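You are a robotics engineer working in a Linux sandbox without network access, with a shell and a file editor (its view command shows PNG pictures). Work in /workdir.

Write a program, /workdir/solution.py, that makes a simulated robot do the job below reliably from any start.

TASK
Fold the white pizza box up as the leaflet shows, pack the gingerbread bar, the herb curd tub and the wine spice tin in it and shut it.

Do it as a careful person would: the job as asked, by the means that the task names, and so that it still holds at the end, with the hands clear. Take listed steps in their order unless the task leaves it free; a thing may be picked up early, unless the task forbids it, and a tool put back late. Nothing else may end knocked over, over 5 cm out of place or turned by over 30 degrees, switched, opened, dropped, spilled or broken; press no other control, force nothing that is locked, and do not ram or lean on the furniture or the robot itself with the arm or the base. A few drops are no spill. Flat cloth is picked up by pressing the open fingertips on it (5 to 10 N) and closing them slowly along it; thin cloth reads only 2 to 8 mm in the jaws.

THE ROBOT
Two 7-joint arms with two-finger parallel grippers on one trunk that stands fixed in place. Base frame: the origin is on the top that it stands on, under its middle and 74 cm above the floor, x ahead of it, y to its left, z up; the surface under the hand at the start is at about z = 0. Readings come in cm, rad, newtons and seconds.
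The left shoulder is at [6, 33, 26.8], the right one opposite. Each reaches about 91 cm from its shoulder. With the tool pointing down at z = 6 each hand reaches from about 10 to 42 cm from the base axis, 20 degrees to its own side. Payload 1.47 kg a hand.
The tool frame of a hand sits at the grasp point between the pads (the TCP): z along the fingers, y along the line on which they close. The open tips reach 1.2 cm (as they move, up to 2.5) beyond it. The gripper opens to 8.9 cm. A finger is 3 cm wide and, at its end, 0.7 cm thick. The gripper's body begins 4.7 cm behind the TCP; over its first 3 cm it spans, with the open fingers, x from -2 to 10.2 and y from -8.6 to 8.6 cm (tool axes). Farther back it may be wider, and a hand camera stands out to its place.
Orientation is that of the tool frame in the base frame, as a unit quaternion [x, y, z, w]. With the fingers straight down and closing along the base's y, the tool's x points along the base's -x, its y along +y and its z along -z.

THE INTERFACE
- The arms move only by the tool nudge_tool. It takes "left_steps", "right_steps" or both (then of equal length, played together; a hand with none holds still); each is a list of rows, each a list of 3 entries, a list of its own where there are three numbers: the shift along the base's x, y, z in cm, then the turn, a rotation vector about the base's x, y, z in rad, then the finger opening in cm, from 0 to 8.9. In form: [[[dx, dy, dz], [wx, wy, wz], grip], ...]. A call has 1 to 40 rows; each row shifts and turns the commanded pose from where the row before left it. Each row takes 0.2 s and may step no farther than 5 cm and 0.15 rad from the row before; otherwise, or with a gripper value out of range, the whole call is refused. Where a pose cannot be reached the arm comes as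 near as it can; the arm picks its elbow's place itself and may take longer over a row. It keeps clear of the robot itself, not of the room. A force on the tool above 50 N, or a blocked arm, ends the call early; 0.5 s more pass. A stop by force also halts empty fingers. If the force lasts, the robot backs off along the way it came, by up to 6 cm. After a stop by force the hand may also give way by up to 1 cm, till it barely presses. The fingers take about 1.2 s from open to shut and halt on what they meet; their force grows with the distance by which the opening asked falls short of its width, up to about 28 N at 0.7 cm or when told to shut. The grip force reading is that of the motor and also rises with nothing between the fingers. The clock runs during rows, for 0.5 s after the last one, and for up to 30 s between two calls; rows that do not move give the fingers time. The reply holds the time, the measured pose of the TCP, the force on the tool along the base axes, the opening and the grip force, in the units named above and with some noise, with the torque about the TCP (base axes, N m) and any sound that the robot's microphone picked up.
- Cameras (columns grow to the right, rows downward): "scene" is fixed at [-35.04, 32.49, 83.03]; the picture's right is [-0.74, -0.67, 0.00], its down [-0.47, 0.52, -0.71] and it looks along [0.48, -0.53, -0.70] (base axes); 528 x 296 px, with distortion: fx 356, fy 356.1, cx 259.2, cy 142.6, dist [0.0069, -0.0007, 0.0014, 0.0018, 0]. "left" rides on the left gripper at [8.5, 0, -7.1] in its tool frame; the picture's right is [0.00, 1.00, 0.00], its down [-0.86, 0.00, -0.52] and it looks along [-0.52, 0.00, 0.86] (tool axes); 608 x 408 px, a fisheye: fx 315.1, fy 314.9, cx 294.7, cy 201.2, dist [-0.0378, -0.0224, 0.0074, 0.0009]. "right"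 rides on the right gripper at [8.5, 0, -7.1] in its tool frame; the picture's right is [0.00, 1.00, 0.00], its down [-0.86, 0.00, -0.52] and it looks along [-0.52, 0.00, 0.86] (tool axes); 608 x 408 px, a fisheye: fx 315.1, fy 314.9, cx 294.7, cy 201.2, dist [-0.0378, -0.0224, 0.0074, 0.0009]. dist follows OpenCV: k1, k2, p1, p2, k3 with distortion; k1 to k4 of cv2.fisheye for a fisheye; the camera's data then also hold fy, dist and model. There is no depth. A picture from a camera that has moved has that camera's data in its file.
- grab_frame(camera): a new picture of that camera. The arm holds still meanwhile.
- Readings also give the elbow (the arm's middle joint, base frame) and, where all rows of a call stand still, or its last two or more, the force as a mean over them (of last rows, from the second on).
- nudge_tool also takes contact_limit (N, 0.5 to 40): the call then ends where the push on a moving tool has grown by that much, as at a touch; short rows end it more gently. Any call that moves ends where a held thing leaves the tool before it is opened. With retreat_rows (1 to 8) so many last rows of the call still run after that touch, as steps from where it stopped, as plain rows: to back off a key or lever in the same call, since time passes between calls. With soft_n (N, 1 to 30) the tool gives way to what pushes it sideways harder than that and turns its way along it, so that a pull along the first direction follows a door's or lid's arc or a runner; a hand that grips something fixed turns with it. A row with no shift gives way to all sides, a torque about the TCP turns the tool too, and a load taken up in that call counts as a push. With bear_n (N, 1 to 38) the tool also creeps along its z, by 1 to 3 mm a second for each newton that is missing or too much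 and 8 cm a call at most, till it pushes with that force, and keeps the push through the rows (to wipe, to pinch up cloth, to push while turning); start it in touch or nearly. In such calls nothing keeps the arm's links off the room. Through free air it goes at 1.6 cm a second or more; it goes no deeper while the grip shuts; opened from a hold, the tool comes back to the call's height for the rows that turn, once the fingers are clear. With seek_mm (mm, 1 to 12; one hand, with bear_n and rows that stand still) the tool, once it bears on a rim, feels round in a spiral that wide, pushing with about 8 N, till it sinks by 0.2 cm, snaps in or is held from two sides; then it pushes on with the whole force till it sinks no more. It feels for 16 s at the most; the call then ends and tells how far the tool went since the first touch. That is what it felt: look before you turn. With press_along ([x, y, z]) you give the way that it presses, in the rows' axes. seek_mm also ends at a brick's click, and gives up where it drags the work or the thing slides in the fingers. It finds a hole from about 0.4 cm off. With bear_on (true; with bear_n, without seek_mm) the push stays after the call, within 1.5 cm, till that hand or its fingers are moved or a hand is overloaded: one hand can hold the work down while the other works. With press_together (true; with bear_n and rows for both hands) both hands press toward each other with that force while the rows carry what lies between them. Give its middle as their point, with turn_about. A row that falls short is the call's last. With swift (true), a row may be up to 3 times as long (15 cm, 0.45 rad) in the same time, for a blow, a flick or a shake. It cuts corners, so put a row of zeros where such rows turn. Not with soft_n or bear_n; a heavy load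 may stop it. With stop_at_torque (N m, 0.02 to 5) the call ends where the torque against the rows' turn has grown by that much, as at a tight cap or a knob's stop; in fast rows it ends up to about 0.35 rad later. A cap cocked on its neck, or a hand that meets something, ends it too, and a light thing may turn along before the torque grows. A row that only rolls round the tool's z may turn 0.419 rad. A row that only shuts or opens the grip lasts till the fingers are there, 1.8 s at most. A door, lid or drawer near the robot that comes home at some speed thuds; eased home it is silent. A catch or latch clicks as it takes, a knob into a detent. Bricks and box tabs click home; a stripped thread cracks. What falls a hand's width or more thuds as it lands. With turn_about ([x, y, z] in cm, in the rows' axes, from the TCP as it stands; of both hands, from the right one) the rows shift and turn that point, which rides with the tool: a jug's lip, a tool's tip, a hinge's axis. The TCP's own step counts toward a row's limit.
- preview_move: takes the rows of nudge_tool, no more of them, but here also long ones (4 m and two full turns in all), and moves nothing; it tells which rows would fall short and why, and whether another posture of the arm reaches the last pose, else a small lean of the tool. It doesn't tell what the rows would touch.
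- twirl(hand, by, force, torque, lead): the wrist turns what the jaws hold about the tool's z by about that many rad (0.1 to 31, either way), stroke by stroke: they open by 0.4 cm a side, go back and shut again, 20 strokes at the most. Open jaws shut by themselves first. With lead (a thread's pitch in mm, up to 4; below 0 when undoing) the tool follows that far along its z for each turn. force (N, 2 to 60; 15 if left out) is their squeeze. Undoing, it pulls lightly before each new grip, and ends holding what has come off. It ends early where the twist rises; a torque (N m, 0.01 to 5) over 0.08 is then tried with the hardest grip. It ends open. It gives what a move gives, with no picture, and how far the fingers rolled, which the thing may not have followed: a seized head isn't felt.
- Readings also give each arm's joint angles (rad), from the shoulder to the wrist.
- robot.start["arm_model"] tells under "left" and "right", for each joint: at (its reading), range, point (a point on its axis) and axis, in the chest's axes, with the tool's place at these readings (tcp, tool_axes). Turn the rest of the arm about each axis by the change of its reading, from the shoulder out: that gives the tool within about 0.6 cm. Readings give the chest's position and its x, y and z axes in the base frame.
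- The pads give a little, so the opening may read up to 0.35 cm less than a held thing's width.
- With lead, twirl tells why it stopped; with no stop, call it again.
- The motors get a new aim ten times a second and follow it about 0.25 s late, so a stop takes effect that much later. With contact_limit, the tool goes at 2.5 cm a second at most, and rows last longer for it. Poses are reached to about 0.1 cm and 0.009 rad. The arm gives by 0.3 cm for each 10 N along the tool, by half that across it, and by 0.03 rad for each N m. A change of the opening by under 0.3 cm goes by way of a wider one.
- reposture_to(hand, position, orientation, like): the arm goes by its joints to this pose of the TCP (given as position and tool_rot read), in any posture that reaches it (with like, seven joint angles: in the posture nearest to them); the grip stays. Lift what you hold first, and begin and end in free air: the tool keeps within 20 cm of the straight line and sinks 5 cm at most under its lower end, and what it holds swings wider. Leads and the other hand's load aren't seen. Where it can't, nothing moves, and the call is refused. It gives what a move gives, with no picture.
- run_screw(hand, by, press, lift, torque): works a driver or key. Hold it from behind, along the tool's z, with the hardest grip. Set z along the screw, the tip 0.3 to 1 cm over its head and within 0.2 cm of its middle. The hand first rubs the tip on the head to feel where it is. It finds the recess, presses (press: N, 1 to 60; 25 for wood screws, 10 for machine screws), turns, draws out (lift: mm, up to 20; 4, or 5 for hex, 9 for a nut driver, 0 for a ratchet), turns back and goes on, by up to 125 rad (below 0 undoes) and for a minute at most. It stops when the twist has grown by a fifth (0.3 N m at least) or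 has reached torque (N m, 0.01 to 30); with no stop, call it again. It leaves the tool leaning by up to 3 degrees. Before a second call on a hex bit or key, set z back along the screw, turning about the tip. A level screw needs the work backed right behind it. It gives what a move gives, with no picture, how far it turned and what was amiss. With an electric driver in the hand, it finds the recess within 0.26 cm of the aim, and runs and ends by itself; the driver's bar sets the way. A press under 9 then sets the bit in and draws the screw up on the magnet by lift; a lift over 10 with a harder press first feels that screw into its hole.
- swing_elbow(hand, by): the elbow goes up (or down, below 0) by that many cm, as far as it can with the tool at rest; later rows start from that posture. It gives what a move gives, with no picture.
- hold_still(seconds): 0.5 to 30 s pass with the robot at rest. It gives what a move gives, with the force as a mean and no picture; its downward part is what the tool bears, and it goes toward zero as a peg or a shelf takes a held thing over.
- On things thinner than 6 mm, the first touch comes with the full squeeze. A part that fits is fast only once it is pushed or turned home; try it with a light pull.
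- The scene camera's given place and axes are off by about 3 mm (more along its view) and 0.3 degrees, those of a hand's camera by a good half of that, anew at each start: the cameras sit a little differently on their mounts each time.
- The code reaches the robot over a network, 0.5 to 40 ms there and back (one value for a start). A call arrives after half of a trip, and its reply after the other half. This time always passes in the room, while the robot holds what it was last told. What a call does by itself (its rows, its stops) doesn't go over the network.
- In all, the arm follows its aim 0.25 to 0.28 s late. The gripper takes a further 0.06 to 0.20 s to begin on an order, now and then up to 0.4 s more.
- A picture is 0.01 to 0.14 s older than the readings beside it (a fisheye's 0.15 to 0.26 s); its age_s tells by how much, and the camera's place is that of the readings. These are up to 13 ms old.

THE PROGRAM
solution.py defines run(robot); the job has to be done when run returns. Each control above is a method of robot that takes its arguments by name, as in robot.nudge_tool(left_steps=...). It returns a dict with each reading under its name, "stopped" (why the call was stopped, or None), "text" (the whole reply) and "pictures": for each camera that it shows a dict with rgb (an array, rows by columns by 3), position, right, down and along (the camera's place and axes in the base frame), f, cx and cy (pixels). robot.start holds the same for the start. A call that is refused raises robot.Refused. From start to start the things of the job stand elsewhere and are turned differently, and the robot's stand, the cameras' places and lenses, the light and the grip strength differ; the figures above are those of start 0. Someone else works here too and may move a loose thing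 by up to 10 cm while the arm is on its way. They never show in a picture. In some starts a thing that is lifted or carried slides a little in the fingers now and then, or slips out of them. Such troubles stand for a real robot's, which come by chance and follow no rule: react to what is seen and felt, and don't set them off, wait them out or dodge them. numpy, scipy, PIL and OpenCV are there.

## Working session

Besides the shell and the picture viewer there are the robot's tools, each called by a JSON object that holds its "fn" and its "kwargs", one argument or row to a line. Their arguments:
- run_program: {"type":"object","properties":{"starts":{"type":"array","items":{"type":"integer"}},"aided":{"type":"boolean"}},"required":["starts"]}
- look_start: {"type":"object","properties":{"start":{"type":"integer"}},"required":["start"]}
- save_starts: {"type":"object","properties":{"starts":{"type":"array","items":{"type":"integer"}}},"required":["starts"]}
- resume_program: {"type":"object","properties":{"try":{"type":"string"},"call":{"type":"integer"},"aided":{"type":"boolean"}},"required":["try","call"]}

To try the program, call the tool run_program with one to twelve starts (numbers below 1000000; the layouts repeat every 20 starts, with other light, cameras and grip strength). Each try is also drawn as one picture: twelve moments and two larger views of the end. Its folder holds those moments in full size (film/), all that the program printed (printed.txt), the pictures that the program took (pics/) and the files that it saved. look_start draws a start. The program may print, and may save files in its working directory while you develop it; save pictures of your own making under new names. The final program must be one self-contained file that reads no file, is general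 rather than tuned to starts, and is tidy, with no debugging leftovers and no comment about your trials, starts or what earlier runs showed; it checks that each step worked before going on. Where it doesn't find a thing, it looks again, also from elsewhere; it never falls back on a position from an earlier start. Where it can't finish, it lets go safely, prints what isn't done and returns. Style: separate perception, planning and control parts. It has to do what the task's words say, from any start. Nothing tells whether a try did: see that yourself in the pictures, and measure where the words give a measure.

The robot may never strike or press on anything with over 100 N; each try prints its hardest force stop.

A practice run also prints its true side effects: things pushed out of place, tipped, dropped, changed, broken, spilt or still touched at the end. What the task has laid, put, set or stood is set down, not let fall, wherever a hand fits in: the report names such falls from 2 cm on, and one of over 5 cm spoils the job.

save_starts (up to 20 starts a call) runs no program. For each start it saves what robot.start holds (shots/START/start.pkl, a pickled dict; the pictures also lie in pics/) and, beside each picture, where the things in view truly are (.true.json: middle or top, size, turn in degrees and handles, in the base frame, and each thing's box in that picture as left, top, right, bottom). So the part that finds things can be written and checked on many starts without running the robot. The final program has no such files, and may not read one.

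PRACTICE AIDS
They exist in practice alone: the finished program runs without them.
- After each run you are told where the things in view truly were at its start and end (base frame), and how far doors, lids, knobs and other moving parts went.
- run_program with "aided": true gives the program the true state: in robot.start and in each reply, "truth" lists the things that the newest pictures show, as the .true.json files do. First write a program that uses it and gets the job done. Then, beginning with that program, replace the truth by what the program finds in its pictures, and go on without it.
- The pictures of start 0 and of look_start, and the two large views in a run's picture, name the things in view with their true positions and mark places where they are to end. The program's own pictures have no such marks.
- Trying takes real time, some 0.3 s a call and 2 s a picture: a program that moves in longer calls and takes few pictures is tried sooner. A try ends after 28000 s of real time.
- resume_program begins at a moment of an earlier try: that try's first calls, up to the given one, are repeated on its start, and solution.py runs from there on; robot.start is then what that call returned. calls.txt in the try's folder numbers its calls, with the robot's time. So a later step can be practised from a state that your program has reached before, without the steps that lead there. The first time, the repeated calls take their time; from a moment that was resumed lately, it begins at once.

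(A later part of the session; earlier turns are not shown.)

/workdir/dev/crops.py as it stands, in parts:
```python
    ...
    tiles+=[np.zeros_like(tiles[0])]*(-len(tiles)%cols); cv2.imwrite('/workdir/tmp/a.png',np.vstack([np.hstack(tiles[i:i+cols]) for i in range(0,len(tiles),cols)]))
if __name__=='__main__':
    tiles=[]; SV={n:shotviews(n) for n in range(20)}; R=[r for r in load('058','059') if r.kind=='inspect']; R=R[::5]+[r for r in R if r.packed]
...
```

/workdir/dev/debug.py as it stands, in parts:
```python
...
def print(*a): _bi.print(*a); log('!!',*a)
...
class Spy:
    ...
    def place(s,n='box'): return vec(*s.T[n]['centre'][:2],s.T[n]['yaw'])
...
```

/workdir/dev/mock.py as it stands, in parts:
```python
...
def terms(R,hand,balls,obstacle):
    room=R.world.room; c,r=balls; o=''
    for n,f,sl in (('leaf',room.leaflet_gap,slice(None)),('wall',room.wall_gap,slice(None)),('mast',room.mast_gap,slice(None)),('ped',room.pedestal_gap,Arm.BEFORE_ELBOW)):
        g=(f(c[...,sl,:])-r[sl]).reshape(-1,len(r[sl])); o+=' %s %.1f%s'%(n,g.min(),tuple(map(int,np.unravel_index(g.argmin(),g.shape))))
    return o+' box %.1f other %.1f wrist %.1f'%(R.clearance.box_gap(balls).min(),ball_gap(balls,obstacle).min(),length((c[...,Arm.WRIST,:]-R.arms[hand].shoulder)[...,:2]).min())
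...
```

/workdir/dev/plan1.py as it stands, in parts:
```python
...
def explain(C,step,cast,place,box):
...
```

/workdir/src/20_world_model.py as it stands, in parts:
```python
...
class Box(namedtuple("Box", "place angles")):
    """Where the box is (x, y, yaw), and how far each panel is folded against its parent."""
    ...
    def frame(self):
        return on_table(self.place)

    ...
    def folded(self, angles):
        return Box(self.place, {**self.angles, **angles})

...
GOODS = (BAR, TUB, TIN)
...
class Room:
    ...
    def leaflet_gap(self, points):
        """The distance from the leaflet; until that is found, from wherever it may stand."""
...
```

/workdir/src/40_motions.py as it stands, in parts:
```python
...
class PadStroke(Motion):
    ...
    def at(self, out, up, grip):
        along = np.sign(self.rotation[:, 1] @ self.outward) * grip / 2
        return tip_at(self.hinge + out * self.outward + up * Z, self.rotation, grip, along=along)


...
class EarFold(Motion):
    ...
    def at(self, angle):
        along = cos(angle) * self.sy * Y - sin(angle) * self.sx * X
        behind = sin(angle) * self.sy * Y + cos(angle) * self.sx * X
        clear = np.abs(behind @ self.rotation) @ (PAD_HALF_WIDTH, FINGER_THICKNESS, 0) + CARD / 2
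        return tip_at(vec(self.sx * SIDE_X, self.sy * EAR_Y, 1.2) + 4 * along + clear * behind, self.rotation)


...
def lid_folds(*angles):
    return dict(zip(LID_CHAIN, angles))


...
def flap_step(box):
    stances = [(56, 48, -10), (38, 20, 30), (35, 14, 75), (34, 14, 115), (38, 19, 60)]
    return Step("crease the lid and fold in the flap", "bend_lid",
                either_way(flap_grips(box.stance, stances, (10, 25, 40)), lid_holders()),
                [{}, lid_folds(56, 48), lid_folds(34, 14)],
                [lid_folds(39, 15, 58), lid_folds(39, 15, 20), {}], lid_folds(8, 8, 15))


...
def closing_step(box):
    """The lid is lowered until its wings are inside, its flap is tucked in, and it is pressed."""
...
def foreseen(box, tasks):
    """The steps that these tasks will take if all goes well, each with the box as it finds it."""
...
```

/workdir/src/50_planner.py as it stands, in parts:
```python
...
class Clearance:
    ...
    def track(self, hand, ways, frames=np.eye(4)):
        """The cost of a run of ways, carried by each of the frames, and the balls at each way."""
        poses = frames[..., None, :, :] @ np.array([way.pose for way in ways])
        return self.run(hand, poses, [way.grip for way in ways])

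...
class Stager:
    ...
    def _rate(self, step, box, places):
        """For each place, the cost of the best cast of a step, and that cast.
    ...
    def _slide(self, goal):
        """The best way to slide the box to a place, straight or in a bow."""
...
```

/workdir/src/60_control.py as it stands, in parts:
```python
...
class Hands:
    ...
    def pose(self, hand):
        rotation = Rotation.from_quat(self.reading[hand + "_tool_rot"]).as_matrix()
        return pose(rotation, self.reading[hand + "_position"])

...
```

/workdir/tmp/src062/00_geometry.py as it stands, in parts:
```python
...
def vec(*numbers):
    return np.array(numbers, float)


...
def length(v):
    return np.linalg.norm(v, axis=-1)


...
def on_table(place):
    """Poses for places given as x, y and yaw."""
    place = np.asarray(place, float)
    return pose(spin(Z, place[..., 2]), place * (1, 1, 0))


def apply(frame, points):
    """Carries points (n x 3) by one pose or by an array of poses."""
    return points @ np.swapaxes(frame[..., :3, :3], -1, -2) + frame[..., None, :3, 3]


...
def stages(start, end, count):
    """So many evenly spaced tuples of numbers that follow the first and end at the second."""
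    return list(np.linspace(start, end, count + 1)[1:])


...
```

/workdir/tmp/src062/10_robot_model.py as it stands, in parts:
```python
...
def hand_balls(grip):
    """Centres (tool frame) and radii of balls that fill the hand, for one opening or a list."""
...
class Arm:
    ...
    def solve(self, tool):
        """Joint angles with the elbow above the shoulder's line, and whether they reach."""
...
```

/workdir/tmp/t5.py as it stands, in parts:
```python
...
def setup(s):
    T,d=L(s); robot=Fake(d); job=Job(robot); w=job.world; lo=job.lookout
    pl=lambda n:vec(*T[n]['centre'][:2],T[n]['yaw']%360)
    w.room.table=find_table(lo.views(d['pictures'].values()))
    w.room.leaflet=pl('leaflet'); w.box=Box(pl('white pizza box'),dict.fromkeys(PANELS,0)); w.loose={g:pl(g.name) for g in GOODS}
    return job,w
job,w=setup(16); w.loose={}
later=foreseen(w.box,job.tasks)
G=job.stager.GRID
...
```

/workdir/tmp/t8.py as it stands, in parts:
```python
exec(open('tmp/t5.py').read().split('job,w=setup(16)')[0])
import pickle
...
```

View /workdir/tmp/a.png

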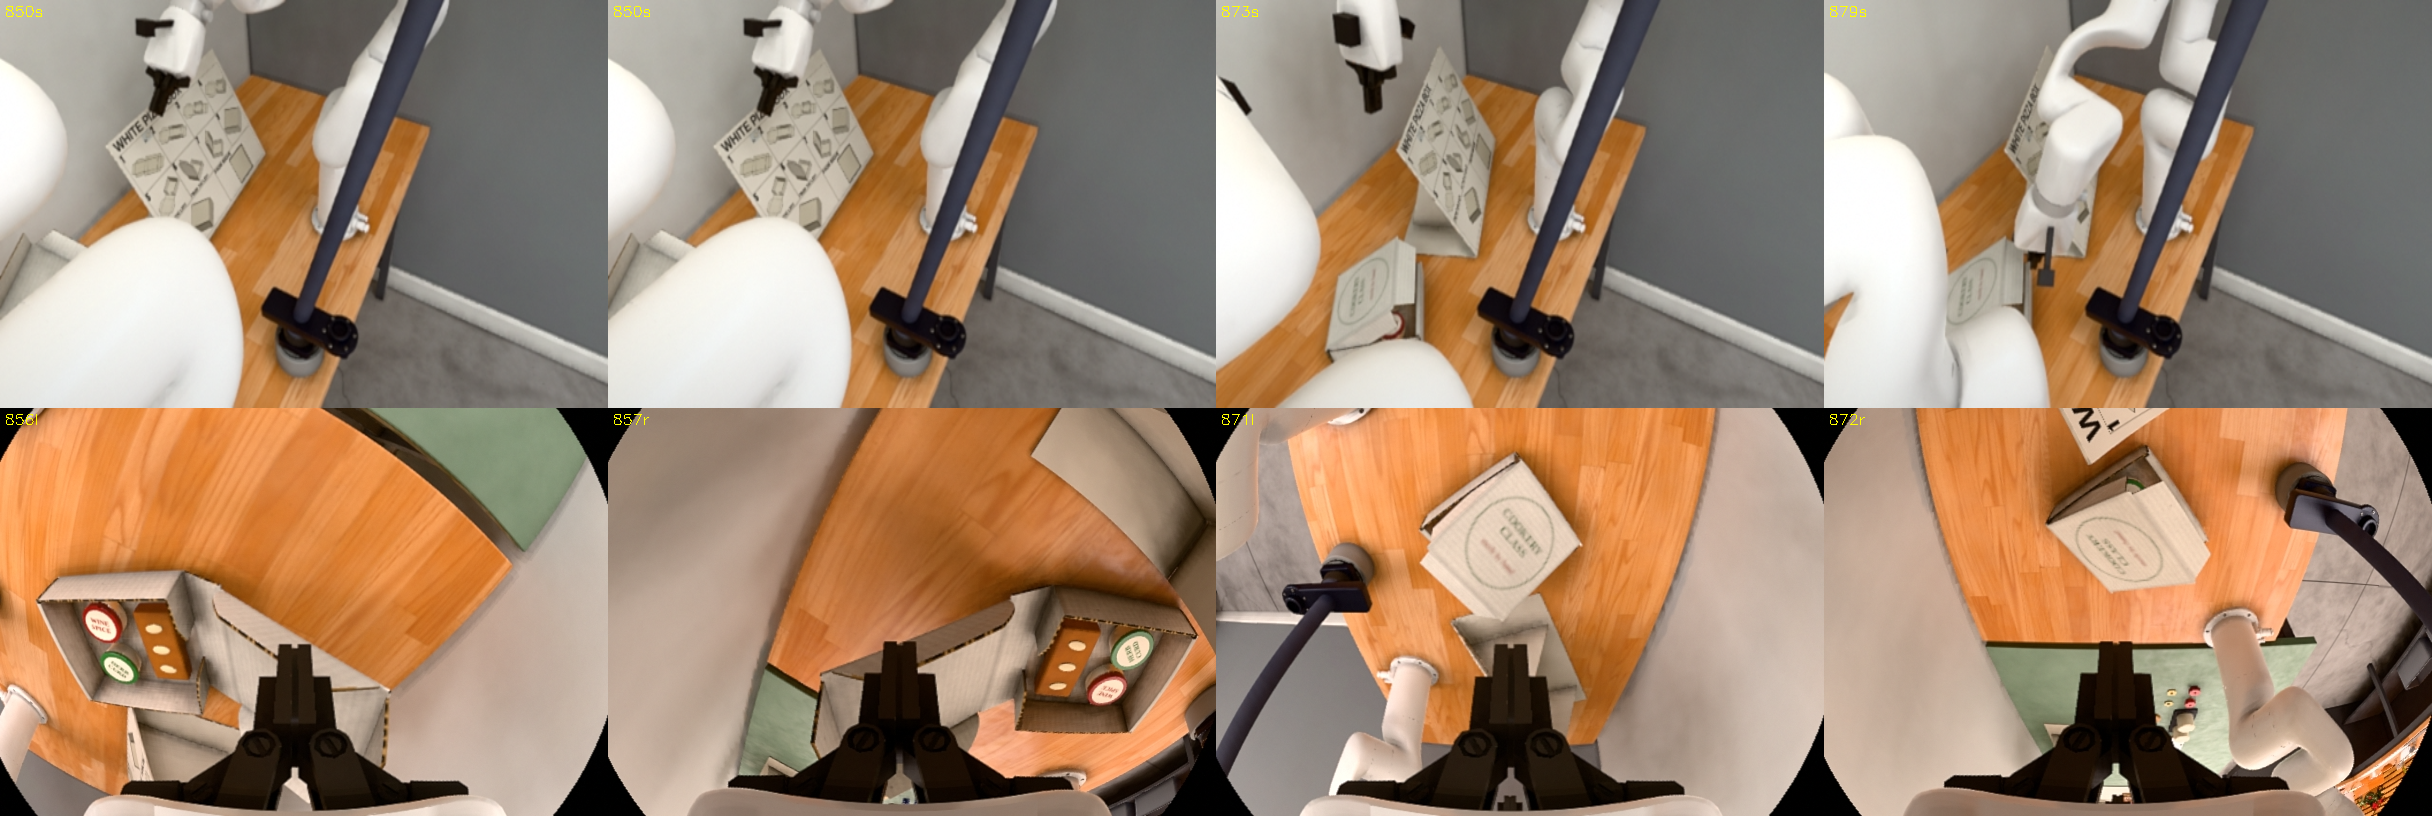

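```bash
cd /workdir && cat > tmp/t9.py <<'E'
src=open('tmp/t5.py').read(); exec(src[:src.index('job,w=setup(16)')])
job,w=setup(15); w.loose={}
later=foreseen(w.box,job.tasks)
for step,box in later:
    ms={type(m).__name__:m for c in step.casts for _,m in c}
    for n,m in ms.items():
        c,r=hand_balls([k.grip for k in m.keys]); c=apply(np.array([k.pose for k in m.keys]),c)
        d=length(np.diff(c,axis=0)).max(1)
        if d.max()>7.5 and 'right' not in step.name: print(step.name,n,d)
step,box=later[-3]; box=box.folded(lid_folds(33,9,57)); step=closing_step(box); p=vec(30.1,8,300.5)
c,casts=job.stager._rate(step,box,p[None]); print(c)
for h,m in casts[0]:
    st=[m.start,*m.STANCES]; ways=[m.at(s) for a,b in zip(st,st[1:]) for s in stages(a,b,3)]
    _,(ce,r)=job.stager.clearance.track(h,ways,on_table(p)); print(h,(w.room.leaflet_gap(ce)-r).min(-1))
E
python3 tmp/t9.py; grep -n "reach" runs/070_start15/all.txt | head -4 | cut -c1-330; awk '/^#66[3-9] |^#67[0-9] /' runs/070_start15/all.txt | cut -c1-130
```

```text
lift the left side Peel [8.  4.5 6. ]
lift the left side Press [8.]
fold up the left side SideFold [7.5 6.5 4.8 8.4]
fold up the left side Press [8.]
fold in the left front ear EarFold [6.5 8.2 6.6 9. ]
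fold in the left front ear Press [8.]
fold in the left back ear EarFold [6.5 8.2 6.6 9. ]
fold in the left back ear Press [8.]
lift the front wall Peel [8.  5.4 5.6]
lift the front wall Press [8.]
roll the front wall into its slots FrontRoll [ 7.  16.   5.9  1.3  5.3  8.4]
roll the front wall into its slots Press [8.]
lift the lid FlapGrip [ 7.   5.3  9.9 10.3 19.   7.3]
lift the lid TrayTilt [ 8.2  9.4 21.4]
raise the back wall and the lid FlapGrip [ 7.  11.9 14.8 11.8 10.2 27.5  7.3]
raise the back wall and the lid Press [8.]
crease the lid and fold in the flap FlapGrip [ 7.  34.5 16.2 11.9 14.4 17.1  7.3]
crease the lid and fold in the flap Press [8.]
fold in the left wing WingGrip [ 6.  16.6 16.6 24.1]
fold in the left wing Press [8.]
lower the lid with its wings inside WingPeg [ 5.   3.7 15.9  6.9  7.2  7. ]
tuck in the flap FlapFinger [7.4 2.2 8.6]
press the lid shut LidFinger [5.6 7.8]
[3.9]
left [22.  20.9 20.2 19.8 19.7 19.8 19.8 19.7 19.5 19.3 19.1 18.9 18.6 18.3 18. ]
right [-0.1 -2.  -3.5 -2.2 -0.1  1.8  2.8  3.5  4.   4.1  4.1  4.   3.6  3.2  2.8]
552:>>> !! Could not pack the herb curd tub, as an arm could not reach its pose.
566:>>> !! Could not pack the herb curd tub, as an arm could not reach its pose.
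580:>>> !! Could not pack the herb curd tub, as an arm could not reach its pose.
594:>>> !! Could not pack the herb curd tub, as an arm could not reach its pose.
#664 1199 rep L(3.83 13.74 42.79) w0.00 F(0 1 0) q[ 0.5 -0.5 -0.   1.8  0.   1.8  0.5] d(0.0 0.0 0)  
#665 1202 rep R(2.28 -2.08 16.22) w0.01 F(-0 0 1) q[ 1.2  0.1  0.2  2.1 -0.   1.   0.8] d(0.0 0.0 0)  
#666 1204 nud R(-8.01 4.00 8.33) w3.45 F(-1 -0 -0) d(0.0 0.0 0) FW=90 WT=82 IW=97 BW=34 Ld=9 LS=90 LW=64 LBE=85 RS=89 RW=64 RBE=84
#667 1205 hol d(0.0 0.0 0)  
#671 1209 nud R(-8.05 4.03 2.54) w3.45 F(0 0 -0) d(0.0 0.0 0) FW=90 WT=82 IW=97 BW=34 Ld=9 LS=90 LW=64 LFE=90 LBE=85 RS=89 RBE=84 
#672 1212 nud R(-8.16 4.08 9.44) w3.45 F(-0 -0 1) d(0.0 0.0 0) FW=90 WT=82 IW=97 BW=34 Ld=9 LS=90 LW=64 LFE=90 LBE=85 RS=89 RBE=84
#673 1215 nud R(2.30 -2.17 17.37) w3.45 F(0 1 1) d(0.0 0.0 0) FW=90 WT=82 IW=97 BW=34 Ld=9 LS=90 LFE=90 LBE=85 RS=89 RW=64 RBE=84 
#674 1218 rep R(10.17 1.77 37.71) w3.45 F(0 -1 -1) q[ 1.  -0.3  0.1  1.9  0.1  1.3  2.6] d(0.0 0.0 0)  
#675 1219 nud R(10.17 1.76 37.73) w0.00 F(0 -0 0) d(0.0 0.0 0) FW=90 WT=82 IW=97 BW=34 Ld=9 F=57 LW=64 LBE=85 RS=89 RW=64 RBE=84 
#676 1224 rep L(-17.25 17.89 32.32) w0.00 F(0 -0 1) q[-1.  -0.4 -0.1  2.3  0.5  2.  -2.5] d(0.0 0.0 0)  
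#677 1224 hol d(0.0 0.0 0)  
```

```bash
cd /workdir && . dev/f.sh; cat dev/f.sh; grep -n "STOP" runs/070_start7/log.txt runs/070_start9/log.txt | cut -c1-80; n=$(grep STOP runs/070_start7/log.txt | head -1 | sed 's/^#//; s/ .*//'); f 070_start7 $((n-10)) $((n+2)) 170;  n=$(grep STOP runs/070_start9/log.txt | head -1 | sed 's/^#//; s/ .*//'); f 070_start9 $((n-12)) $((n+2)) 170
```

```text
f () 
{ 
    awk -v a=$2 -v b=$3 '/^#/{n=substr($1,2)+0} n>=a&&n<=b' runs/$1/all.txt | grep -v ' hol ' | sed 's/ stops so far.*//; s/ nud / /' | cut -c1-${4:-175}
}
runs/070_start7/log.txt:6:#49 STOP stopped in row 3 (right hand): the force on t
runs/070_start9/log.txt:39:#429 STOP stopped in row 3 (left hand): the force on 
#41 101 rep L(5.00 -15.99 8.26) w0.00 F(-2 1 -0) q[ 1.3 -0.3  0.   2.7  0.   0.7  1.1] d(-0.1 -0.0 0)  
#42 107 rep R(-5.01 -3.97 8.23) w0.01 F(-1 -0 0) q[ 1.  -0.5 -0.   2.9 -0.   0.8 -2. ] d(-0.1 -0.0 0)  
#47 112 L(4.97 -15.96 0.71) w0.00 F(-0 -0 -0) R(-5.07 -3.91 0.82) w0.01 F(-0 -0 -0) d(-0.1 -0.0 0) LS=21 
#48 114 L(4.99 -15.98 0.28) w0.00 F(1 -2 6) R(-5.04 -3.99 0.29) w0.01 F(1 1 4) d(-0.1 -0.0 0) LS=21 
#49 116 L(4.10 -16.37 0.31) w0.00 F(1 -1 -0) R(-5.73 -4.55 0.28) w0.01 F(-0 -0 1) d(-0.8 -0.6 -2) LS=21
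>>> STOP stopped in row 3 (right hand): the force on the tool passed its limit at 50 N (the readings are from after the
>>> !! Could not fold up the left side, as stopped in row 3 (right hand): the force on the tool passed its limit at 50 N (the readings are from after the stop); the comma
#50 118 L(4.23 -16.31 7.39) w0.00 F(-0 0 1) d(-0.8 -0.6 -2) LS=21
#51 120 R(-5.71 -4.55 7.29) w0.01 F(0 0 1) d(-0.8 -0.6 -2) LS=21
#421 764 L(3.06 -2.90 0.80) w0.00 F(-0 -1 1) d(-0.2 -0.1 0) FW=90 WT=82 IW=97 BW=32 Ld=5 LS=89 LBE=83 RS=90 RBE=84 
#422 766 L(3.05 -3.06 0.26) w0.00 F(-0 -3 11) d(-0.2 -0.1 0) FW=90 WT=82 IW=97 BW=32 Ld=5 LS=89 LBE=83 RS=90 RBE=84 
#423 768 L(3.04 -3.06 0.24) w0.00 F(3 -5 23) d(-0.2 -0.1 0) FW=90 WT=82 IW=97 BW=32 Ld=5 LS=89 LBE=83 RS=90 RBE=84 
#424 771 L(3.03 -3.05 0.24) w0.00 F(3 -4 22) R(-1.95 26.97 13.69) w5.03 F(-1 0 0) d(-0.3 -0.1 0) FW=90 WT=82 IW=97 BW=32 Ld=5 LS=89 LBE=83 RS=90 RBE=84 
#425 773 L(3.02 -3.04 0.24) w0.00 F(4 -4 21) R(-1.91 26.85 13.58) w0.27 F(-0 -1 0) d(-0.3 -0.1 0) FW=90 WT=82 IW=97 BW=32 Ld=5 F=2 LS=89 LBE=83 RS=90 RBE=84 
#426 776 L(2.98 -3.02 0.26) w0.00 F(2 -2 19) R(-1.97 7.35 21.46) w0.27 F(3 -1 4) d(-0.3 -0.1 0) FW=90 WT=82 IW=97 BW=53 Ld=51 F=-10 LS=89 LBE=86 RS=90 RBE=87 
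#427 778 L(2.96 -2.95 0.24) w0.00 F(3 -3 21) R(-1.97 21.12 18.65) w0.27 F(0 -3 -3) d(-0.3 -0.0 0) FW=90 WT=82 IW=97 BW=39 Ld=19 F=29 LS=89 LBE=85 RS=90 RBE=86 
#428 781 L(2.92 -2.90 0.24) w0.00 F(1 -2 21) R(-2.04 22.33 16.44) w0.28 F(3 -0 1) d(-0.3 -0.0 0) FW=90 WT=82 IW=97 BW=30 Ld=21 F=73 LS=89 LBE=83 RS=90 RBE=84 
#429 782 R(-2.03 22.05 16.64) w0.35 F(-1 -1 0) d(-0.3 0.5 0) FW=90 WT=82 IW=97 BW=26 Ld=27 F=78 LS=89 LBE=83 RS=90 RBE=84
>>> STOP stopped in row 3 (left hand): the force on the tool passed its limit at 50 N (the readings are from after the 
>>> !! Could not crease the lid and fold in the flap, as stopped in row 3 (left hand): the force on the tool passed its limit at 50 N (the readings are from after the sto
#430 784 L(2.96 -2.98 7.31) w0.00 F(0 0 -1) d(-0.3 0.5 0) FW=90 WT=82 IW=97 Ld=27 F=78 LS=89 LBE=83 RS=90 RBE=84
#431 785 R(-1.95 22.27 16.42) w2.31 F(1 1 -0) d(-0.3 -1.2 0) FW=90 WT=82 IW=97 BW=27 Ld=23 F=47 LS=89 LBE=83 RS=90 RBE=84
```

```bash
cd /workdir && sed -n '1,/^class Peel/p' src/40_motions.py; sed -n '/^class FlapGrip/,/^class TrayTilt/p' src/40_motions.py; sed -n '/^class Arm/,$p' src/10_robot_model.py; . dev/f.sh; f 070_start9 413 420 170; sed -n 36,38p runs/070_start9/log.txt; grep -A3 "^#671 " runs/070_start15/all.txt | cut -c100-400; sed -n '/#663/,/#690/p' runs/070_start15/log.txt | head
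```

```text
# ======================================================================================
# Planning: what one hand can do to the box, in the box frame
# ======================================================================================

class Motion:
    """Its keys are the ways that span it, from the one it hovers at to the one it leaves at.

    It may touch the panels in touches, and cost is what speaks against it at any place.
    """
    keys = ()
    touches = ()
    cost = 0.0


def slope(angle):
    """The direction that rises from Y by this angle."""
    return vec(0, cos(angle), sin(angle))


def lid_point(back, lid, along, inward=0.0):
    """A point so far along the lid from its hinge, and so far off its inner face."""
    return (vec(0, END_Y, CARD / 2) + WALL * slope(back) + along * slope(back + lid)
            + inward * slope(back + lid + 90))


def finger_corner(point, rotation, toward):
    """The way that puts on a point the wide edge of the closed fingers that faces a direction."""
    return tip_at(point, rotation, along=FINGER_THICKNESS * np.sign(rotation[:, 1] @ toward))


class Press(Motion):
    """Closed fingers that hold a flat panel down."""

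    def __init__(self, x, y, camera, lean=0 * Z, cost=0.0):
        rotation = down(camera, lean)
        lowest = PAD_HALF_WIDTH * abs(rotation[2, 0]) + FINGER_THICKNESS * abs(rotation[2, 1])
        self.contact = tip_at(vec(x, y, CARD + lowest), rotation)
        self.keys = [self.contact.backed(8), self.contact]
        self.cost = cost + length(lean) / 40


class PadStroke(Motion):
    """The pad of the outer finger at a panel's free edge, in the plane across a hinge."""

    def __init__(self, hinge, outward, camera):
        self.hinge, self.outward = hinge, outward
        self.rotation = down(camera, 6 * outward)

    def at(self, out, up, grip):
        along = np.sign(self.rotation[:, 1] @ self.outward) * grip / 2
        return tip_at(self.hinge + out * self.outward + up * Z, self.rotation, grip, along=along)


class Peel(PadStroke):
class FlapGrip(Motion):
    """Pinches the flap from its free edge, and with it sets the back wall, the lid and the flap.

    A stance is the three angles. The hand is skewed sideways, so that it passes the other one.
    """

    touches = ["lid", "flap", wing_of(-1), wing_of(1)]

    def __init__(self, skew, camera, capture, stances, tilt=0):
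        self.skew, self.camera, self.stances, self.tilt = skew, camera, stances, tilt
        self.opening = 7.0 if tilt else 5.0
        self.capture = capture
        self.grasp = tilted(self.at(capture), tilt)
        self.cost = abs(abs(skew) - 25) / 30 + 2 * (tilt > 0 and abs(skew) > 25)
        self.keys = [self.grasp.backed(7).opened(self.opening), self.grasp.opened(self.opening),
                     *map(self.at, stances), self.at(stances[-1]).backed(7).opened(4)]

    def at(self, stance, slack=0.0):
        back, lid, flap = stance
        edge = slope(back + lid + flap)
        point = (lid_point(back, lid, LID + slack) + (1.2 + 0.75 * abs(sin(self.skew))) * edge
                 + 2 * np.sign(self.skew) * X)
        return tip_at(point, pointing(-cos(self.skew) * edge - sin(self.skew) * X, self.camera))


class WingGrip(Motion):
    """Pinches a wing of the raised lid and rolls it far in."""

    def __init__(self, sx, sense, back, lid, now):
        self.sx, self.sense, self.back, self.lid = sx, sense, back, lid
        self.touches = [wing_of(sx), "lid", "flap"]
        self.cost = 0.3 * (sense > 0)
        first = max(35, now)
        self.grasp = self.at(first)
        self.roll = [self.at(angle) for angle in stages(first, 125, 7)]
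        self.release = [self.at(angle) for angle in (110, 95, 80, 68)]
        self.keys = [self.grasp.backed(6).opened(6.5), self.grasp.opened(6.5), self.at(80),
                     self.roll[-1], self.release[-1].backed(7).opened(2.5)]

    def at(self, angle):
        across = cos(angle) * self.sx * X + sin(angle) * slope(self.back + self.lid + 90)
        fingers = -cos(48) * slope(self.back + self.lid) - sin(48) * across
        point = lid_point(self.back, self.lid, 8.7) + self.sx * WING_X * X + 2.4 * across
        return tip_at(point, pointing(fingers, self.sense * across))


class WingPeg(Motion):
    """One of two closed hands that squeeze the wings and carry the lid until they are inside.

    A stance is the angles of the back wall and the lid, and how far the hands pull ahead of
    them, which keeps the back wall upright so that the wings pass the back ears.
    """

    STANCES = ((55, 30, 0.8), (72, 42, 3.0), (86, 52, 5.0), (90, 62, 6.0), (90, 74, 6.2))

    def __init__(self, sx, back, lid, camera_out, leans, splay):
        self.sx, self.start, self.leans, self.splay = sx, (back, lid, 0), leans, splay
        self.sense = 1 if camera_out else -1
        self.cost = 0.5 * (not camera_out) + np.abs(np.subtract(leans, 12)) @ (0.04, 0.02)
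        self.touches = ["lid", "flap", wing_of(sx), side_of(sx)]
        self.beside = self.at(self.start, 10.8)
        self.keys = [self.beside.shifted(5 * Z), self.beside, self.at(self.start), self.at(self.STANCES[1]),
                     self.at(self.STANCES[2]), self.at(self.STANCES[-1], 9.8), self.at(self.STANCES[-1], 9.8).shifted(7 * Z)]

    def at(self, stance, out=7.15):
        back, lid, pull = stance
        point = lid_point(back, lid, 10.5, 1.7) + self.sx * out * X - pull * Y
        lean = np.interp(back + lid, (114, 163), self.leans)
        rotation = spin(X, lean) @ down(self.sense * self.sx * X, self.splay * self.sx * X)
        return tip_at(point, rotation, across=-self.sense * PAD_HALF_WIDTH)


def closing_lid_point(ajar, along, outward=0.0):
    """A point along the lid, and off it, as it stands ajar by an angle on the upright back wall."""
    return vec(0, 8.85, 4.95) + along * slope(180 - ajar) + outward * slope(90 - ajar)


class LidFinger(Motion):
    """Closed fingers that press the lid down."""

    touches = [*LID_CHAIN, wing_of(-1), wing_of(1)]

    def __init__(self, camera, lean, ajar, along):
        self.rotation = down(camera, 12 * Y + lean * X)
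        self.ajar, self.along, self.cost = ajar, along, abs(lean) / 20
        self.keys = [self.at(ajar, 5), self.at(4), self.at(8, 7)]

    def at(self, ajar, off=0.0):
        lift = PAD_HALF_WIDTH * abs(self.rotation[2, 0]) * Z
        return finger_corner(closing_lid_point(ajar, self.along, off) + lift, self.rotation, -Y)


class FlapFinger(Motion):
    """Closed fingers that fold the flap under the lid and guide it behind the front wall."""

    touches = ["lid", "flap", *FRONT]

    def __init__(self, camera, lean, ajar):
        self.rotation = down(camera, -20 * Y + lean * X)
        self.ajar, self.cost = ajar, abs(lean) / 20
        self.lowest = 6.15 + 1.2 * abs(sin(lean))
        self.keys = [self.at(ajar, 20, 4), self.at(ajar), self.at(8), self.at(8).shifted(7 * Z - 5 * Y)]

    def at(self, ajar, droop=102, off=0.0):
        """The way on the flap as it droops by an angle; it keeps above the front wall."""
        edge = closing_lid_point(ajar, LID)
        reach = min(2.9, (edge[2] - self.lowest) / sin(droop))
        point = edge + reach * slope(180 + droop) + (0.15 + off) * slope(90 + droop)
        return finger_corner(point, self.rotation, Y)


def grasp_on(good, pitch):
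    """The way that grips a good, in the good's frame, leaning by pitch toward the camera."""
    height = max(good.grasp_height, 0.3 + PAD_HALF_WIDTH * abs(sin(pitch)))
    point = height * Z + (height - good.height / 2) * np.tan(np.radians(pitch)) * X
    return tip_at(point, down(X, pitch * X), good.width)


class Berthing(Motion):
    """Sets a good down at its berth in the box."""

    def __init__(self, good, turn):
        berth = shift(CARD * Z) @ on_table(good.berth + turn * Z)
        grasp = grasp_on(good, 0).carried(berth).opened(good.width + 0.8)
        self.keys = [grasp.shifted(7 * Z), grasp]


# ======================================================================================
# Planning: the steps of the leaflet
# ======================================================================================

class Step(namedtuple("Step", "name action casts shapes outcomes doubts")):
    """One thing to do to the box.

    A cast is one choice of (hand, motion) pairs that does it, by the action of that name. Shapes
    are folds that the box goes through, outcomes those it may be left in (the wanted one first),
    and doubts the spreads of the angles that are measured afterwards.
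    """


def either_way(workers, helpers):
    return [((hand, worker), (other(hand), helper))
            for worker in workers for helper in helpers for hand in HANDS]


def either_hand(motions):
    return [((hand, motion),) for motion in motions for hand in HANDS]


def holders(spots, leans=(0 * Z,)):
    return [Press(x, y, camera, lean) for x, y in spots for lean in leans for camera in (X, -X, Y, -Y)]


def side_step(sx, box):
    """A flat side is peeled off the table first, with the holder in line with the push."""
    name, casts = side_of(sx), []
    if box.angles[name] < 9:
        for y in (-4.5, 0, 4.5):
            helpers = holders([(-sx * x, 0.8 * y) for x in (1.5, 3)], [-sx * a * X for a in (8, 18)])
            casts += either_way([side_peel(sx, y, s * Y) for s in SIGNS], helpers)
        return Step(f"lift the {name}", "peel", casts, [{name: 10}, {name: 52}],
                    [{name: 19}, {}], {name: 12})
    for y in (-4.5, 4.5):
        spots = [(-sx * x, -np.sign(y) * across) for x, across in ((5.5, 1), (4.5, 4), (2.5, 5))]
        helpers = holders(spots, [0 * Z, -10 * sx * X, -10 * np.sign(y) * Y])
        casts += either_way([SideFold(sx, y, s * Y, box.angles[name]) for s in SIGNS], helpers)
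    ears = [ear_of(sx, sy) for sy in SIGNS]
    return Step(f"fold up the {name}", "fold_side", casts, [{name: 10}, {name: 60}, {name: 140}],
                [{name: 92, **dict.fromkeys(ears, -40)}, {name: 76, **dict.fromkeys(ears, -15)}, {name: 55}, {}],
                {name: 10, **dict.fromkeys(ears, 10)})


def ear_step(sx, sy, box):
    name = ear_of(sx, sy)
    workers = [EarFold(sx, sy, camera) for camera in (X, -X, Y, -Y)]
    helpers = holders([(0, -6.5 * sy), (0, -11 * sy), (-4 * sx, -5 * sy), (0, 10 + 12 * (sy > 0))])
    return Step(f"fold in the {name}", "fold_ear", either_way(workers, helpers), [{}],
                [{name: 82}, {name: 50}, {name: 10}, {}], {name: 12, side_of(sx): 4})


def front_folds(*angles):
    return dict(zip(FRONT, angles))


def front_step(box):
    """The flat front wall is curled first, so that the fingers can get under it."""
    if box.height_of("inner wall") < 0.9:
        casts = [cast for sx in SIGNS for cast in either_way(
            [front_peel(4.4 * sx, s * X) for s in SIGNS], holders([(3.5 * sx, 0), (3.5 * sx, 5)]))]
        return Step("lift the front wall", "peel", casts, [front_folds(5, 40, 0)],
                    [front_folds(2, 8, 8), {}], front_folds(3, 8, 8))
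    casts = [cast for sx in SIGNS for cast in either_way(
        [FrontRoll(sx, tilt) for tilt in (-8, 0, 8)],
        holders([(0, 7.5), (-2 * sx, 7.5)], [0 * Z, 10 * Y, 15 * X, -15 * X]))]
    return Step("roll the front wall into its slots", "roll_front", casts,
                [front_folds(10, 0, 0), front_folds(50, 10, 10), front_folds(90, 20, 20)],
                [front_folds(90, 83, 96), front_folds(40, 50, 35), front_folds(20, 50, 30), front_folds(30, 15, 15), {}],
                front_folds(8, 8, 8))


def lid_folds(*angles):
    return dict(zip(LID_CHAIN, angles))


def flap_grips(capture, stances, skews, tilt=0):
    return [FlapGrip(s * skew, camera, capture, stances, tilt)
            for skew in skews for s in SIGNS for camera in (X, -X)]


def lid_holders(y=-3):
    return holders([(-3, y), (3, y)], [0 * Z, -10 * Y, 10 * X, -10 * X])


def lid_step(box):
    """While the lid lies flat, the tray is tipped so that the other hand can take the flap."""
    back, lid, flap = box.stance
    if box.height_of("flap") < 6:
        workers = flap_grips((back - 5, lid - 4, 34), [(25, 8, 15), (42, 8, 8), (60, 8, 0), (36, 6, 0)],
                             (0, 10, 25, 40), TrayTilt.TILT)
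        helpers = [TrayTilt(sx, s * X) for sx in SIGNS for s in SIGNS]
        return Step("lift the lid", "lift_lid", either_way(workers, helpers),
                    [lid_folds(6, 0), lid_folds(20, 0), lid_folds(60, 8)],
                    [lid_folds(26, 4, 3), lid_folds(5, 16, 3), {}], lid_folds(12, 6, 10))
    stances = [(40, 8, 0), (60, 8, 0), (78, 8, -4), (92, 10, -8), (52, 8, 0)]
    return Step("raise the back wall and the lid", "raise_lid",
                either_way(flap_grips(box.stance, stances, (10, 25, 40)), lid_holders(-1.5)),
                [{}, lid_folds(60, 8), lid_folds(90, 12)], [lid_folds(40, 6, 0), {}], lid_folds(12, 8, 10))


def flap_step(box):
    stances = [(56, 48, -10), (38, 20, 30), (35, 14, 75), (34, 14, 115), (38, 19, 60)]
    return Step("crease the lid and fold in the flap", "bend_lid",
                either_way(flap_grips(box.stance, stances, (10, 25, 40)), lid_holders()),
                [{}, lid_folds(56, 48), lid_folds(34, 14)],
                [lid_folds(39, 15, 58), lid_folds(39, 15, 20), {}], lid_folds(8, 8, 15))


def wing_step(sx, box):
    name = wing_of(sx)
    workers = [WingGrip(sx, s, *box.stance[:2], box.angles[name]) for s in SIGNS]
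    return Step(f"fold in the {name}", "fold_wing", either_way(workers, lid_holders()), [{}],
                [{name: 64}, {name: 30}, {}], {name: 12, **lid_folds(5, 5)})


def berth_step(good):
    casts = either_hand([Berthing(good, turn) for turn in (0, 180)])
    return Step(f"pack the {good.name}", None, casts, [{}], [{}], {})


def lies_well(good, place, to_come):
    """Tells whether a good at a place in the box frame is inside and leaves the others their room."""
    rim = apply(on_table(place), good_rim(good))
    inside = (np.abs(rim[:, :2] - 0.3 * Y[:2]) < (7.2, 7.7)).all()
    return inside and all((np.abs(rim - each.berth)[:, :2] > (each.length / 2, each.width / 2 + 1.1)).any(1).all()
                          for each in to_come)


PEG_LEANS = ((25, 25), (12, 12), (12, -12), (0, 0), (0, -12), (0, -25))
PEG_SPLAYS = ((True, 5), (False, 10))
HALF_SHUT = {**lid_folds(85, 66), wing_of(-1): 88, wing_of(1): 88}
SHUT = {**HALF_SHUT, **lid_folds(88, 92, 87)}


def tucked(box):
    return box.ajar < 11 and box.angles["flap"] > 78


def closing_step(box):
    """The lid is lowered until its wings are inside, its flap is tucked in, and it is pressed."""
    if box.ajar > 55:
        pegs = [[WingPeg(sx, *box.stance[:2], camera_out, leans, splay) for camera_out, splay in PEG_SPLAYS
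                 for leans in PEG_LEANS] for sx in SIGNS]
        return Step("lower the lid with its wings inside", "lower_lid", either_way(*pegs),
                    [{}, lid_folds(72, 42), HALF_SHUT], [HALF_SHUT, lid_folds(50, 35), {}], lid_folds(8, 12, 12))
    if tucked(box):
        pressers = [LidFinger(camera, lean, box.ajar, 12) for camera in (X, -X) for lean in (-12, 0, 12)]
        return Step("press the lid shut", "press_lid", either_hand(pressers), [{}], [SHUT, {}], lid_folds(4, 6))
    guides = [FlapFinger(s * X, lean, min(box.ajar, 22)) for s in SIGNS for lean in (-20, -10, 0, 10, 20)]
    pressers = [LidFinger(s * X, lean, box.ajar, 5) for s in SIGNS for lean in (-12, 0, 12)]
    return Step("tuck in the flap", "tuck_flap", either_way(guides, pressers), [{}],
                [lid_folds(88, 85, 91), lid_folds(86, 80, 88), lid_folds(87, 72, 62), {}, lid_folds(45, 30)],
                lid_folds(4, 6, 8))


def sliding_casts(box, turn):
    """The box is slid by a side that stands, or else by pressing on it; one hand can't turn it so."""
    standing = [sx for sx in SIGNS if abs(box.angles[side_of(sx)] - 90) < 15]
    if standing:
        return either_hand([SideGrip(sx, y, s * Y) for sx in standing for y in (0, -4, 4) for s in SIGNS])
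    sides = [10.5 * sx for sx in SIGNS if box.angles[side_of(sx)] < 5]
    spots = [*itertools.product((-5, 5), (-16, -11, -4, 4, 11, 20)), *itertools.product(sides, (-11, -5, 0, 6))]
    presses = {spot: holders([spot]) for spot in spots}
    casts = [cast for a, b in itertools.combinations(spots, 2) if 11 <= abs(a[1] - b[1]) <= 24
             for cast in either_way(presses[a], presses[b])]
    if abs(turn) < 8:
        casts += either_hand([Press(x, y, camera, cost=2) for x in (-5, 0, 5) for y in (-4, 4)
                              for camera in (X, -X, Y, -Y)])
    return casts


class Task(namedtuple("Task", "name next_step done")):
    """A line of the leaflet: next_step(box) gives what is to do for it, until done(box)."""


def fold_task(name, next_step, least):
    return Task(f"folding the {name}", next_step, lambda box: box.angles[name] >= least)


FOLDING = [*(fold_task(side_of(sx), partial(side_step, sx), 84) for sx in SIGNS),
           *(fold_task(ear_of(sx, sy), partial(ear_step, sx, sy), 65) for sy in SIGNS for sx in SIGNS),
           Task("rolling the front wall", front_step, lambda box: sum(map(box.angles.get, FRONT)) > 245),
           fold_task("back wall", lid_step, 27),
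           fold_task("flap", flap_step, 42),
           *(fold_task(wing_of(sx), partial(wing_step, sx), 48) for sx in SIGNS)]
CLOSING = [Task("tucking the lid in", closing_step, tucked),
           Task("pressing the lid shut", closing_step, lambda box: box.ajar < 5)]


def foreseen(box, tasks):
    """The steps that these tasks will take if all goes well, each with the box as it finds it."""
    steps = []
    for task in tasks:
        while not task.done(box):
            steps.append((task.next_step(box), box))
            box = box.folded(steps[-1][0].outcomes[0])
    return steps
class Arm:
    """The kinematics of one arm, for arrays of poses or of joint angles."""

    UPPER = vec(5.25, 0, 29.3)
    FOREARM = vec(-7.75, 0, 34.25)
    WRIST_OFFSET = 7.6
    TOOL_LENGTH = 24.68
    TOOL_AT_ZERO = np.diag([-1.0, -1.0, 1.0])
    RADII = vec(4.8, 4.0, 4.0, 5.0, 5.0, 5.5, 6.0, 6.0, 6.5, 6.5, 7.0)
    BEHIND_FINGERS, BEFORE_ELBOW, WRIST = slice(6, None), slice(26), 23

    def __init__(self, model, chest):
        self.shoulder = chest + model["point"][0]
        self.sense = np.sign(model["axis"][0][2])

    def solve(self, tool):
        """Joint angles with the elbow above the shoulder's line, and whether they reach."""
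        z = tool[..., :3, 2]
        flange = tool[..., :3, 3] - self.TOOL_LENGTH * z - self.shoulder
        upper, fore = length(self.UPPER), length(self.FOREARM)
        upper_skew = np.arctan2(self.UPPER[0], self.UPPER[2])
        fore_skew = np.arctan2(-self.FOREARM[0], self.FOREARM[2])
        wrist = flange - self.WRIST_OFFSET * unit(flange * (1, 1, 0))
        for _ in range(6):
            reach = np.hypot(wrist[..., 0], wrist[..., 1])
            cosine = (length(wrist) ** 2 - upper ** 2 - fore ** 2) / (2 * upper * fore)
            bend = np.arccos(np.clip(cosine, -1, 1))
            q2 = (np.arctan2(reach, wrist[..., 2]) - upper_skew
                  - np.arctan2(fore * np.sin(bend), upper + fore * np.cos(bend)))
            q4 = bend + upper_skew + fore_skew
            azimuth = np.arctan2(wrist[..., 1], wrist[..., 0])
            axis = np.stack([np.sin(q2 + q4) * np.cos(azimuth), np.sin(q2 + q4) * np.sin(azimuth),
                             np.cos(q2 + q4)], -1)
            last = wrist
            wrist = flange - self.WRIST_OFFSET * unit(axis - z * (axis * z).sum(-1)[..., None])
        forearm = spin(Z, np.degrees(azimuth)) @ spin(Y, np.degrees(q2 + q4))
        m = np.swapaxes(forearm, -1, -2) @ tool[..., :3, :3] @ self.TOOL_AT_ZERO
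        q5 = np.arctan2(m[..., 1, 2], m[..., 0, 2])
        q6 = np.arccos(np.clip(m[..., 2, 2], -1, 1))
        q7 = np.arctan2(m[..., 2, 1], -m[..., 2, 0])
        s = self.sense
        joints = np.stack([s * azimuth, q2, 0 * q2, q4, s * q5, q6, s * q7], -1)
        return joints, (np.abs(cosine) < 0.97) & (length(wrist - last) < 0.5)

    def links(self, joints):
        """The centres of the balls that fill the arm, and the tool's pose."""
        q = np.degrees(joints)
        roll = self.sense * Z
        upper = spin(roll, q[..., 0]) @ spin(Y, q[..., 1]) @ spin(roll, q[..., 2])
        fore = upper @ spin(Y, q[..., 3])
        hand = fore @ spin(roll, q[..., 4]) @ spin(Y, q[..., 5])
        elbow = self.shoulder + upper @ self.UPPER
        wrist = elbow + fore @ self.FOREARM
        flange = wrist - self.WRIST_OFFSET * hand[..., 0]
        bulge = 6 * self.sense * Y
        centres = [flange, wrist - hand @ bulge - fore @ (8 * Z), wrist - hand @ bulge, wrist,
                   wrist - fore @ (14 * Z), wrist - fore @ (24 * Z),
                   elbow + fore @ (vec(-7, 0, 4) - 0.7 * bulge), elbow - upper @ bulge, elbow,
                   self.shoulder + upper @ (17 * Z), self.shoulder + upper @ (bulge + 2 * Z)]
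        tool = pose(hand @ spin(roll, q[..., 6]) @ self.TOOL_AT_ZERO,
                    flange + self.TOOL_LENGTH * hand[..., 2])
        return np.stack(centres, -2), tool

    def balls(self, joints, grip):
        """Centres and radii of the balls of the hand and the arm, from the fingers to the shoulder."""
        centres, tool = self.links(joints)
        hand, radii = hand_balls(grip)
        return np.concatenate([apply(tool, hand), centres], -2), np.r_[radii, self.RADII]
#414 755 rep L(3.02 -2.94 8.33) w0.00 F(0 1 0) q[ 1.2 -0.5  0.   2.9 -0.   0.8 -2. ] d(-0.2 -0.1 0)  
#415 757 rep R(-4.93 31.72 17.60) w0.01 F(-1 -1 0) q[-0.4 -0.3  0.   2.6  0.5  1.7 -0.8] d(-0.2 -0.1 0)  
#416 759 R(-5.02 31.86 17.80) w5.03 F(1 1 0) d(-0.2 -0.1 0) FW=90 WT=82 IW=97 BW=32 Ld=5 LS=89 LBE=83 RS=90 RBE=84 
#386 == raise the back wall and the lid t703
#413   saw [ 19.8   4.7 179.8] BW=37(32?) Ld=-1(5) F=4(-0)
#413 == crease the lid and fold in the flap t751
=64 LFE=90 LBE=85 RS=89 RBE=84 

W=64 LFE=90 LBE=85 RS=89 RBE=84 
E=90 LBE=85 RS=89 RW=64 RBE=84 
#663   saw [ 18.   16.2 300.5]
#663   at [  -0.1    4.8 -180.5]
#663 == pack herb curd tub
#663   slide R:SideGrip to [ 30.   8. 300.] c0.3+2.7 
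#671 !! Could not pack the herb curd tub, as an arm could not reach its pose.
#680   saw [ 18.   16.3 300.5]
#680   slide R:SideGrip to [ 30.   8. 300.] c0.4+2.7 
#688 !! Could not pack the herb curd tub, as an arm could not reach its pose.
#697   saw [ 18.   16.3 300.5]
#697   slide R:SideGrip to [ 30.   8. 300.] c0.4+2.7 
```

```bash
cd /workdir && grep -E "^ *(671|688) " runs/070_start15/calls.txt | cut -c1-300; cat > tmp/t9.py <<'E'
src=open('tmp/t5.py').read(); exec(src[:src.index('job,w=setup(16)')])
import pickle
def load(run,n,lay):
    job,w=setup(lay); S=pickle.load(open('runs/%s/states.pkl'%run,'rb'))[n]; G={g.name:g for g in GOODS}
    w.box=Box(*S['box']); w.loose={G[n]:p for n,p in S['loose'].items()}; w.packed={G[n]:p for n,p in S['packed'].items()}; w.room.table=S['table']; w.room.leaflet=S['leaflet']; job.tasks=job.tasks[-S['left']:]
    return job,w
if __name__=='__main__':
    job,w=load('070_start9',413,9); step=flap_step(w.box); c,casts=job.stager._rate(step,w.box,w.box.place[None]); print(c)
    explain(job.stager.clearance,step,casts[0],w.box.place,w.box)
    (h,m),(h2,p)=casts[0]; print(m.skew,m.camera)
    ways=[m.at(s) for s in stages(m.stances[2],m.stances[3],6)]; cl=job.stager.clearance
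    _,b=cl.track(h,ways,w.box.frame); _,b2=cl.track(h2,p.keys[-1:],w.box.frame)
    D=length(b[0][:,:,None]-b2[0][0][None,None])-np.add.outer(b[1],b2[1]); print([(round(d.min(),1),tuple(map(int,np.unravel_index(d.argmin(),d.shape)))) for d in D])
    print(cl.arms[h].solve(w.box.frame@np.array([x.pose for x in ways]))[0])
    job,w=load('070_start15',663,15); sl=job.stager._slide(vec(30,8,300)); h,m=sl.cast[0]
    _,b=job.stager.clearance.track(h,m.keys,w.box.frame); print(terms(job.router,h,b,(np.zeros((1,3))-99,vec(1))), m.keys[-1].pose[:3,3], job.stager.clearance.arms[h].solve(w.box.frame@np.array([x.pose for x in m.keys]))[0])
E
python3 tmp/t9.py 2>&1 | cut -c1-300; sed -n '/^class SideGrip/,/^class /p' src/40_motions.py; grep -h "reach" runs/0[3-6]*/all.txt | grep -v ">>>" | grep -o "[a-z]*:* [^ ]* [^ ]* [^ ]* [^ ]* out of reach.*" | sort | uniq -c | sort -rn | head -5
```

```text
671 1208.7 s nudge_tool
688 1242.8 s nudge_tool
[1.]
  crease the lid and fold in the flap [ 19.8   4.7 179.8] lying [0.0, 0.0, 0.0]
    right FlapGrip tip[-2.  26.9 13.6] cam[-0.9 -0.3 -0.3] own 0.0 box 8.5(k5 b10) c [0. 0. 0. 0. 0. 0. 0. 0.] leaf 3.6 mast 15.7 ped 8.0 tab 11.6 j5 [ 0.5  0.6  0.3  0.2 -0.  -0.2  0.   0. ] j6 [1.7 1.5 1.5 1.5 1.6 2.  1.6 1.8] j7 [-0.8 -0.8  0.8  0.5  1.   1.3  0.9  0.9] 
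    left Press tip[ 3.  -3.   0.3] cam[1. 0. 0.] own 0.0 box 0.8(k1 b9) c [0. 1.] leaf 14.1 mast 3.5 ped 7.0 tab 4.0 j5 [-0. -0.] j6 [0.8 0.4] j7 [-2. -2.] 
    hands 4.1 arms 3.7 (np.int64(2), np.int64(8)) (np.int64(1), np.int64(20))
-25 [-1. -0. -0.]
[(np.float64(10.3), (14, 20)), (np.float64(9.0), (14, 20)), (np.float64(8.0), (20, 20)), (np.float64(7.3), (20, 20)), (np.float64(6.3), (23, 20)), (np.float64(5.6), (23, 20))]
[[ 0.9 -0.  -0.   2.3 -0.1  1.7  1. ]
 [ 0.9  0.1  0.   2.2 -0.1  1.8  1.1]
 [ 0.9  0.2  0.   2.2 -0.1  1.8  1.2]
 [ 0.9  0.3  0.   2.1 -0.1  1.9  1.2]
 [ 1.   0.4  0.   2.  -0.1  1.9  1.3]
 [ 1.   0.4  0.   2.  -0.2  2.   1.3]]
 leaf 25.4(1, 21) wall 34.6(0, 18) mast 4.5(0, 25) ped 1.4(1, 8) box 0.4 other 167.4 wrist 51.7 [-8.1  4.   4.6] [[1.4 0.5 0.  1.7 0.  0.9 0.8]
 [1.4 0.6 0.  1.7 0.  0.8 0.8]]
class SideGrip(Motion):
    """Pinches an upright side from above, to slide the box."""

    def __init__(self, sx, y, camera):
        self.grasp = tip_at(vec(sx * SIDE_X, y, 2.2), down(camera))
        self.keys = [self.grasp.shifted(6 * Z).opened(3.5), self.grasp.opened(3.5)]
        self.touches = [side_of(sx)]
        self.cost = abs(y) / 20


class TrayTilt(Motion):
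```

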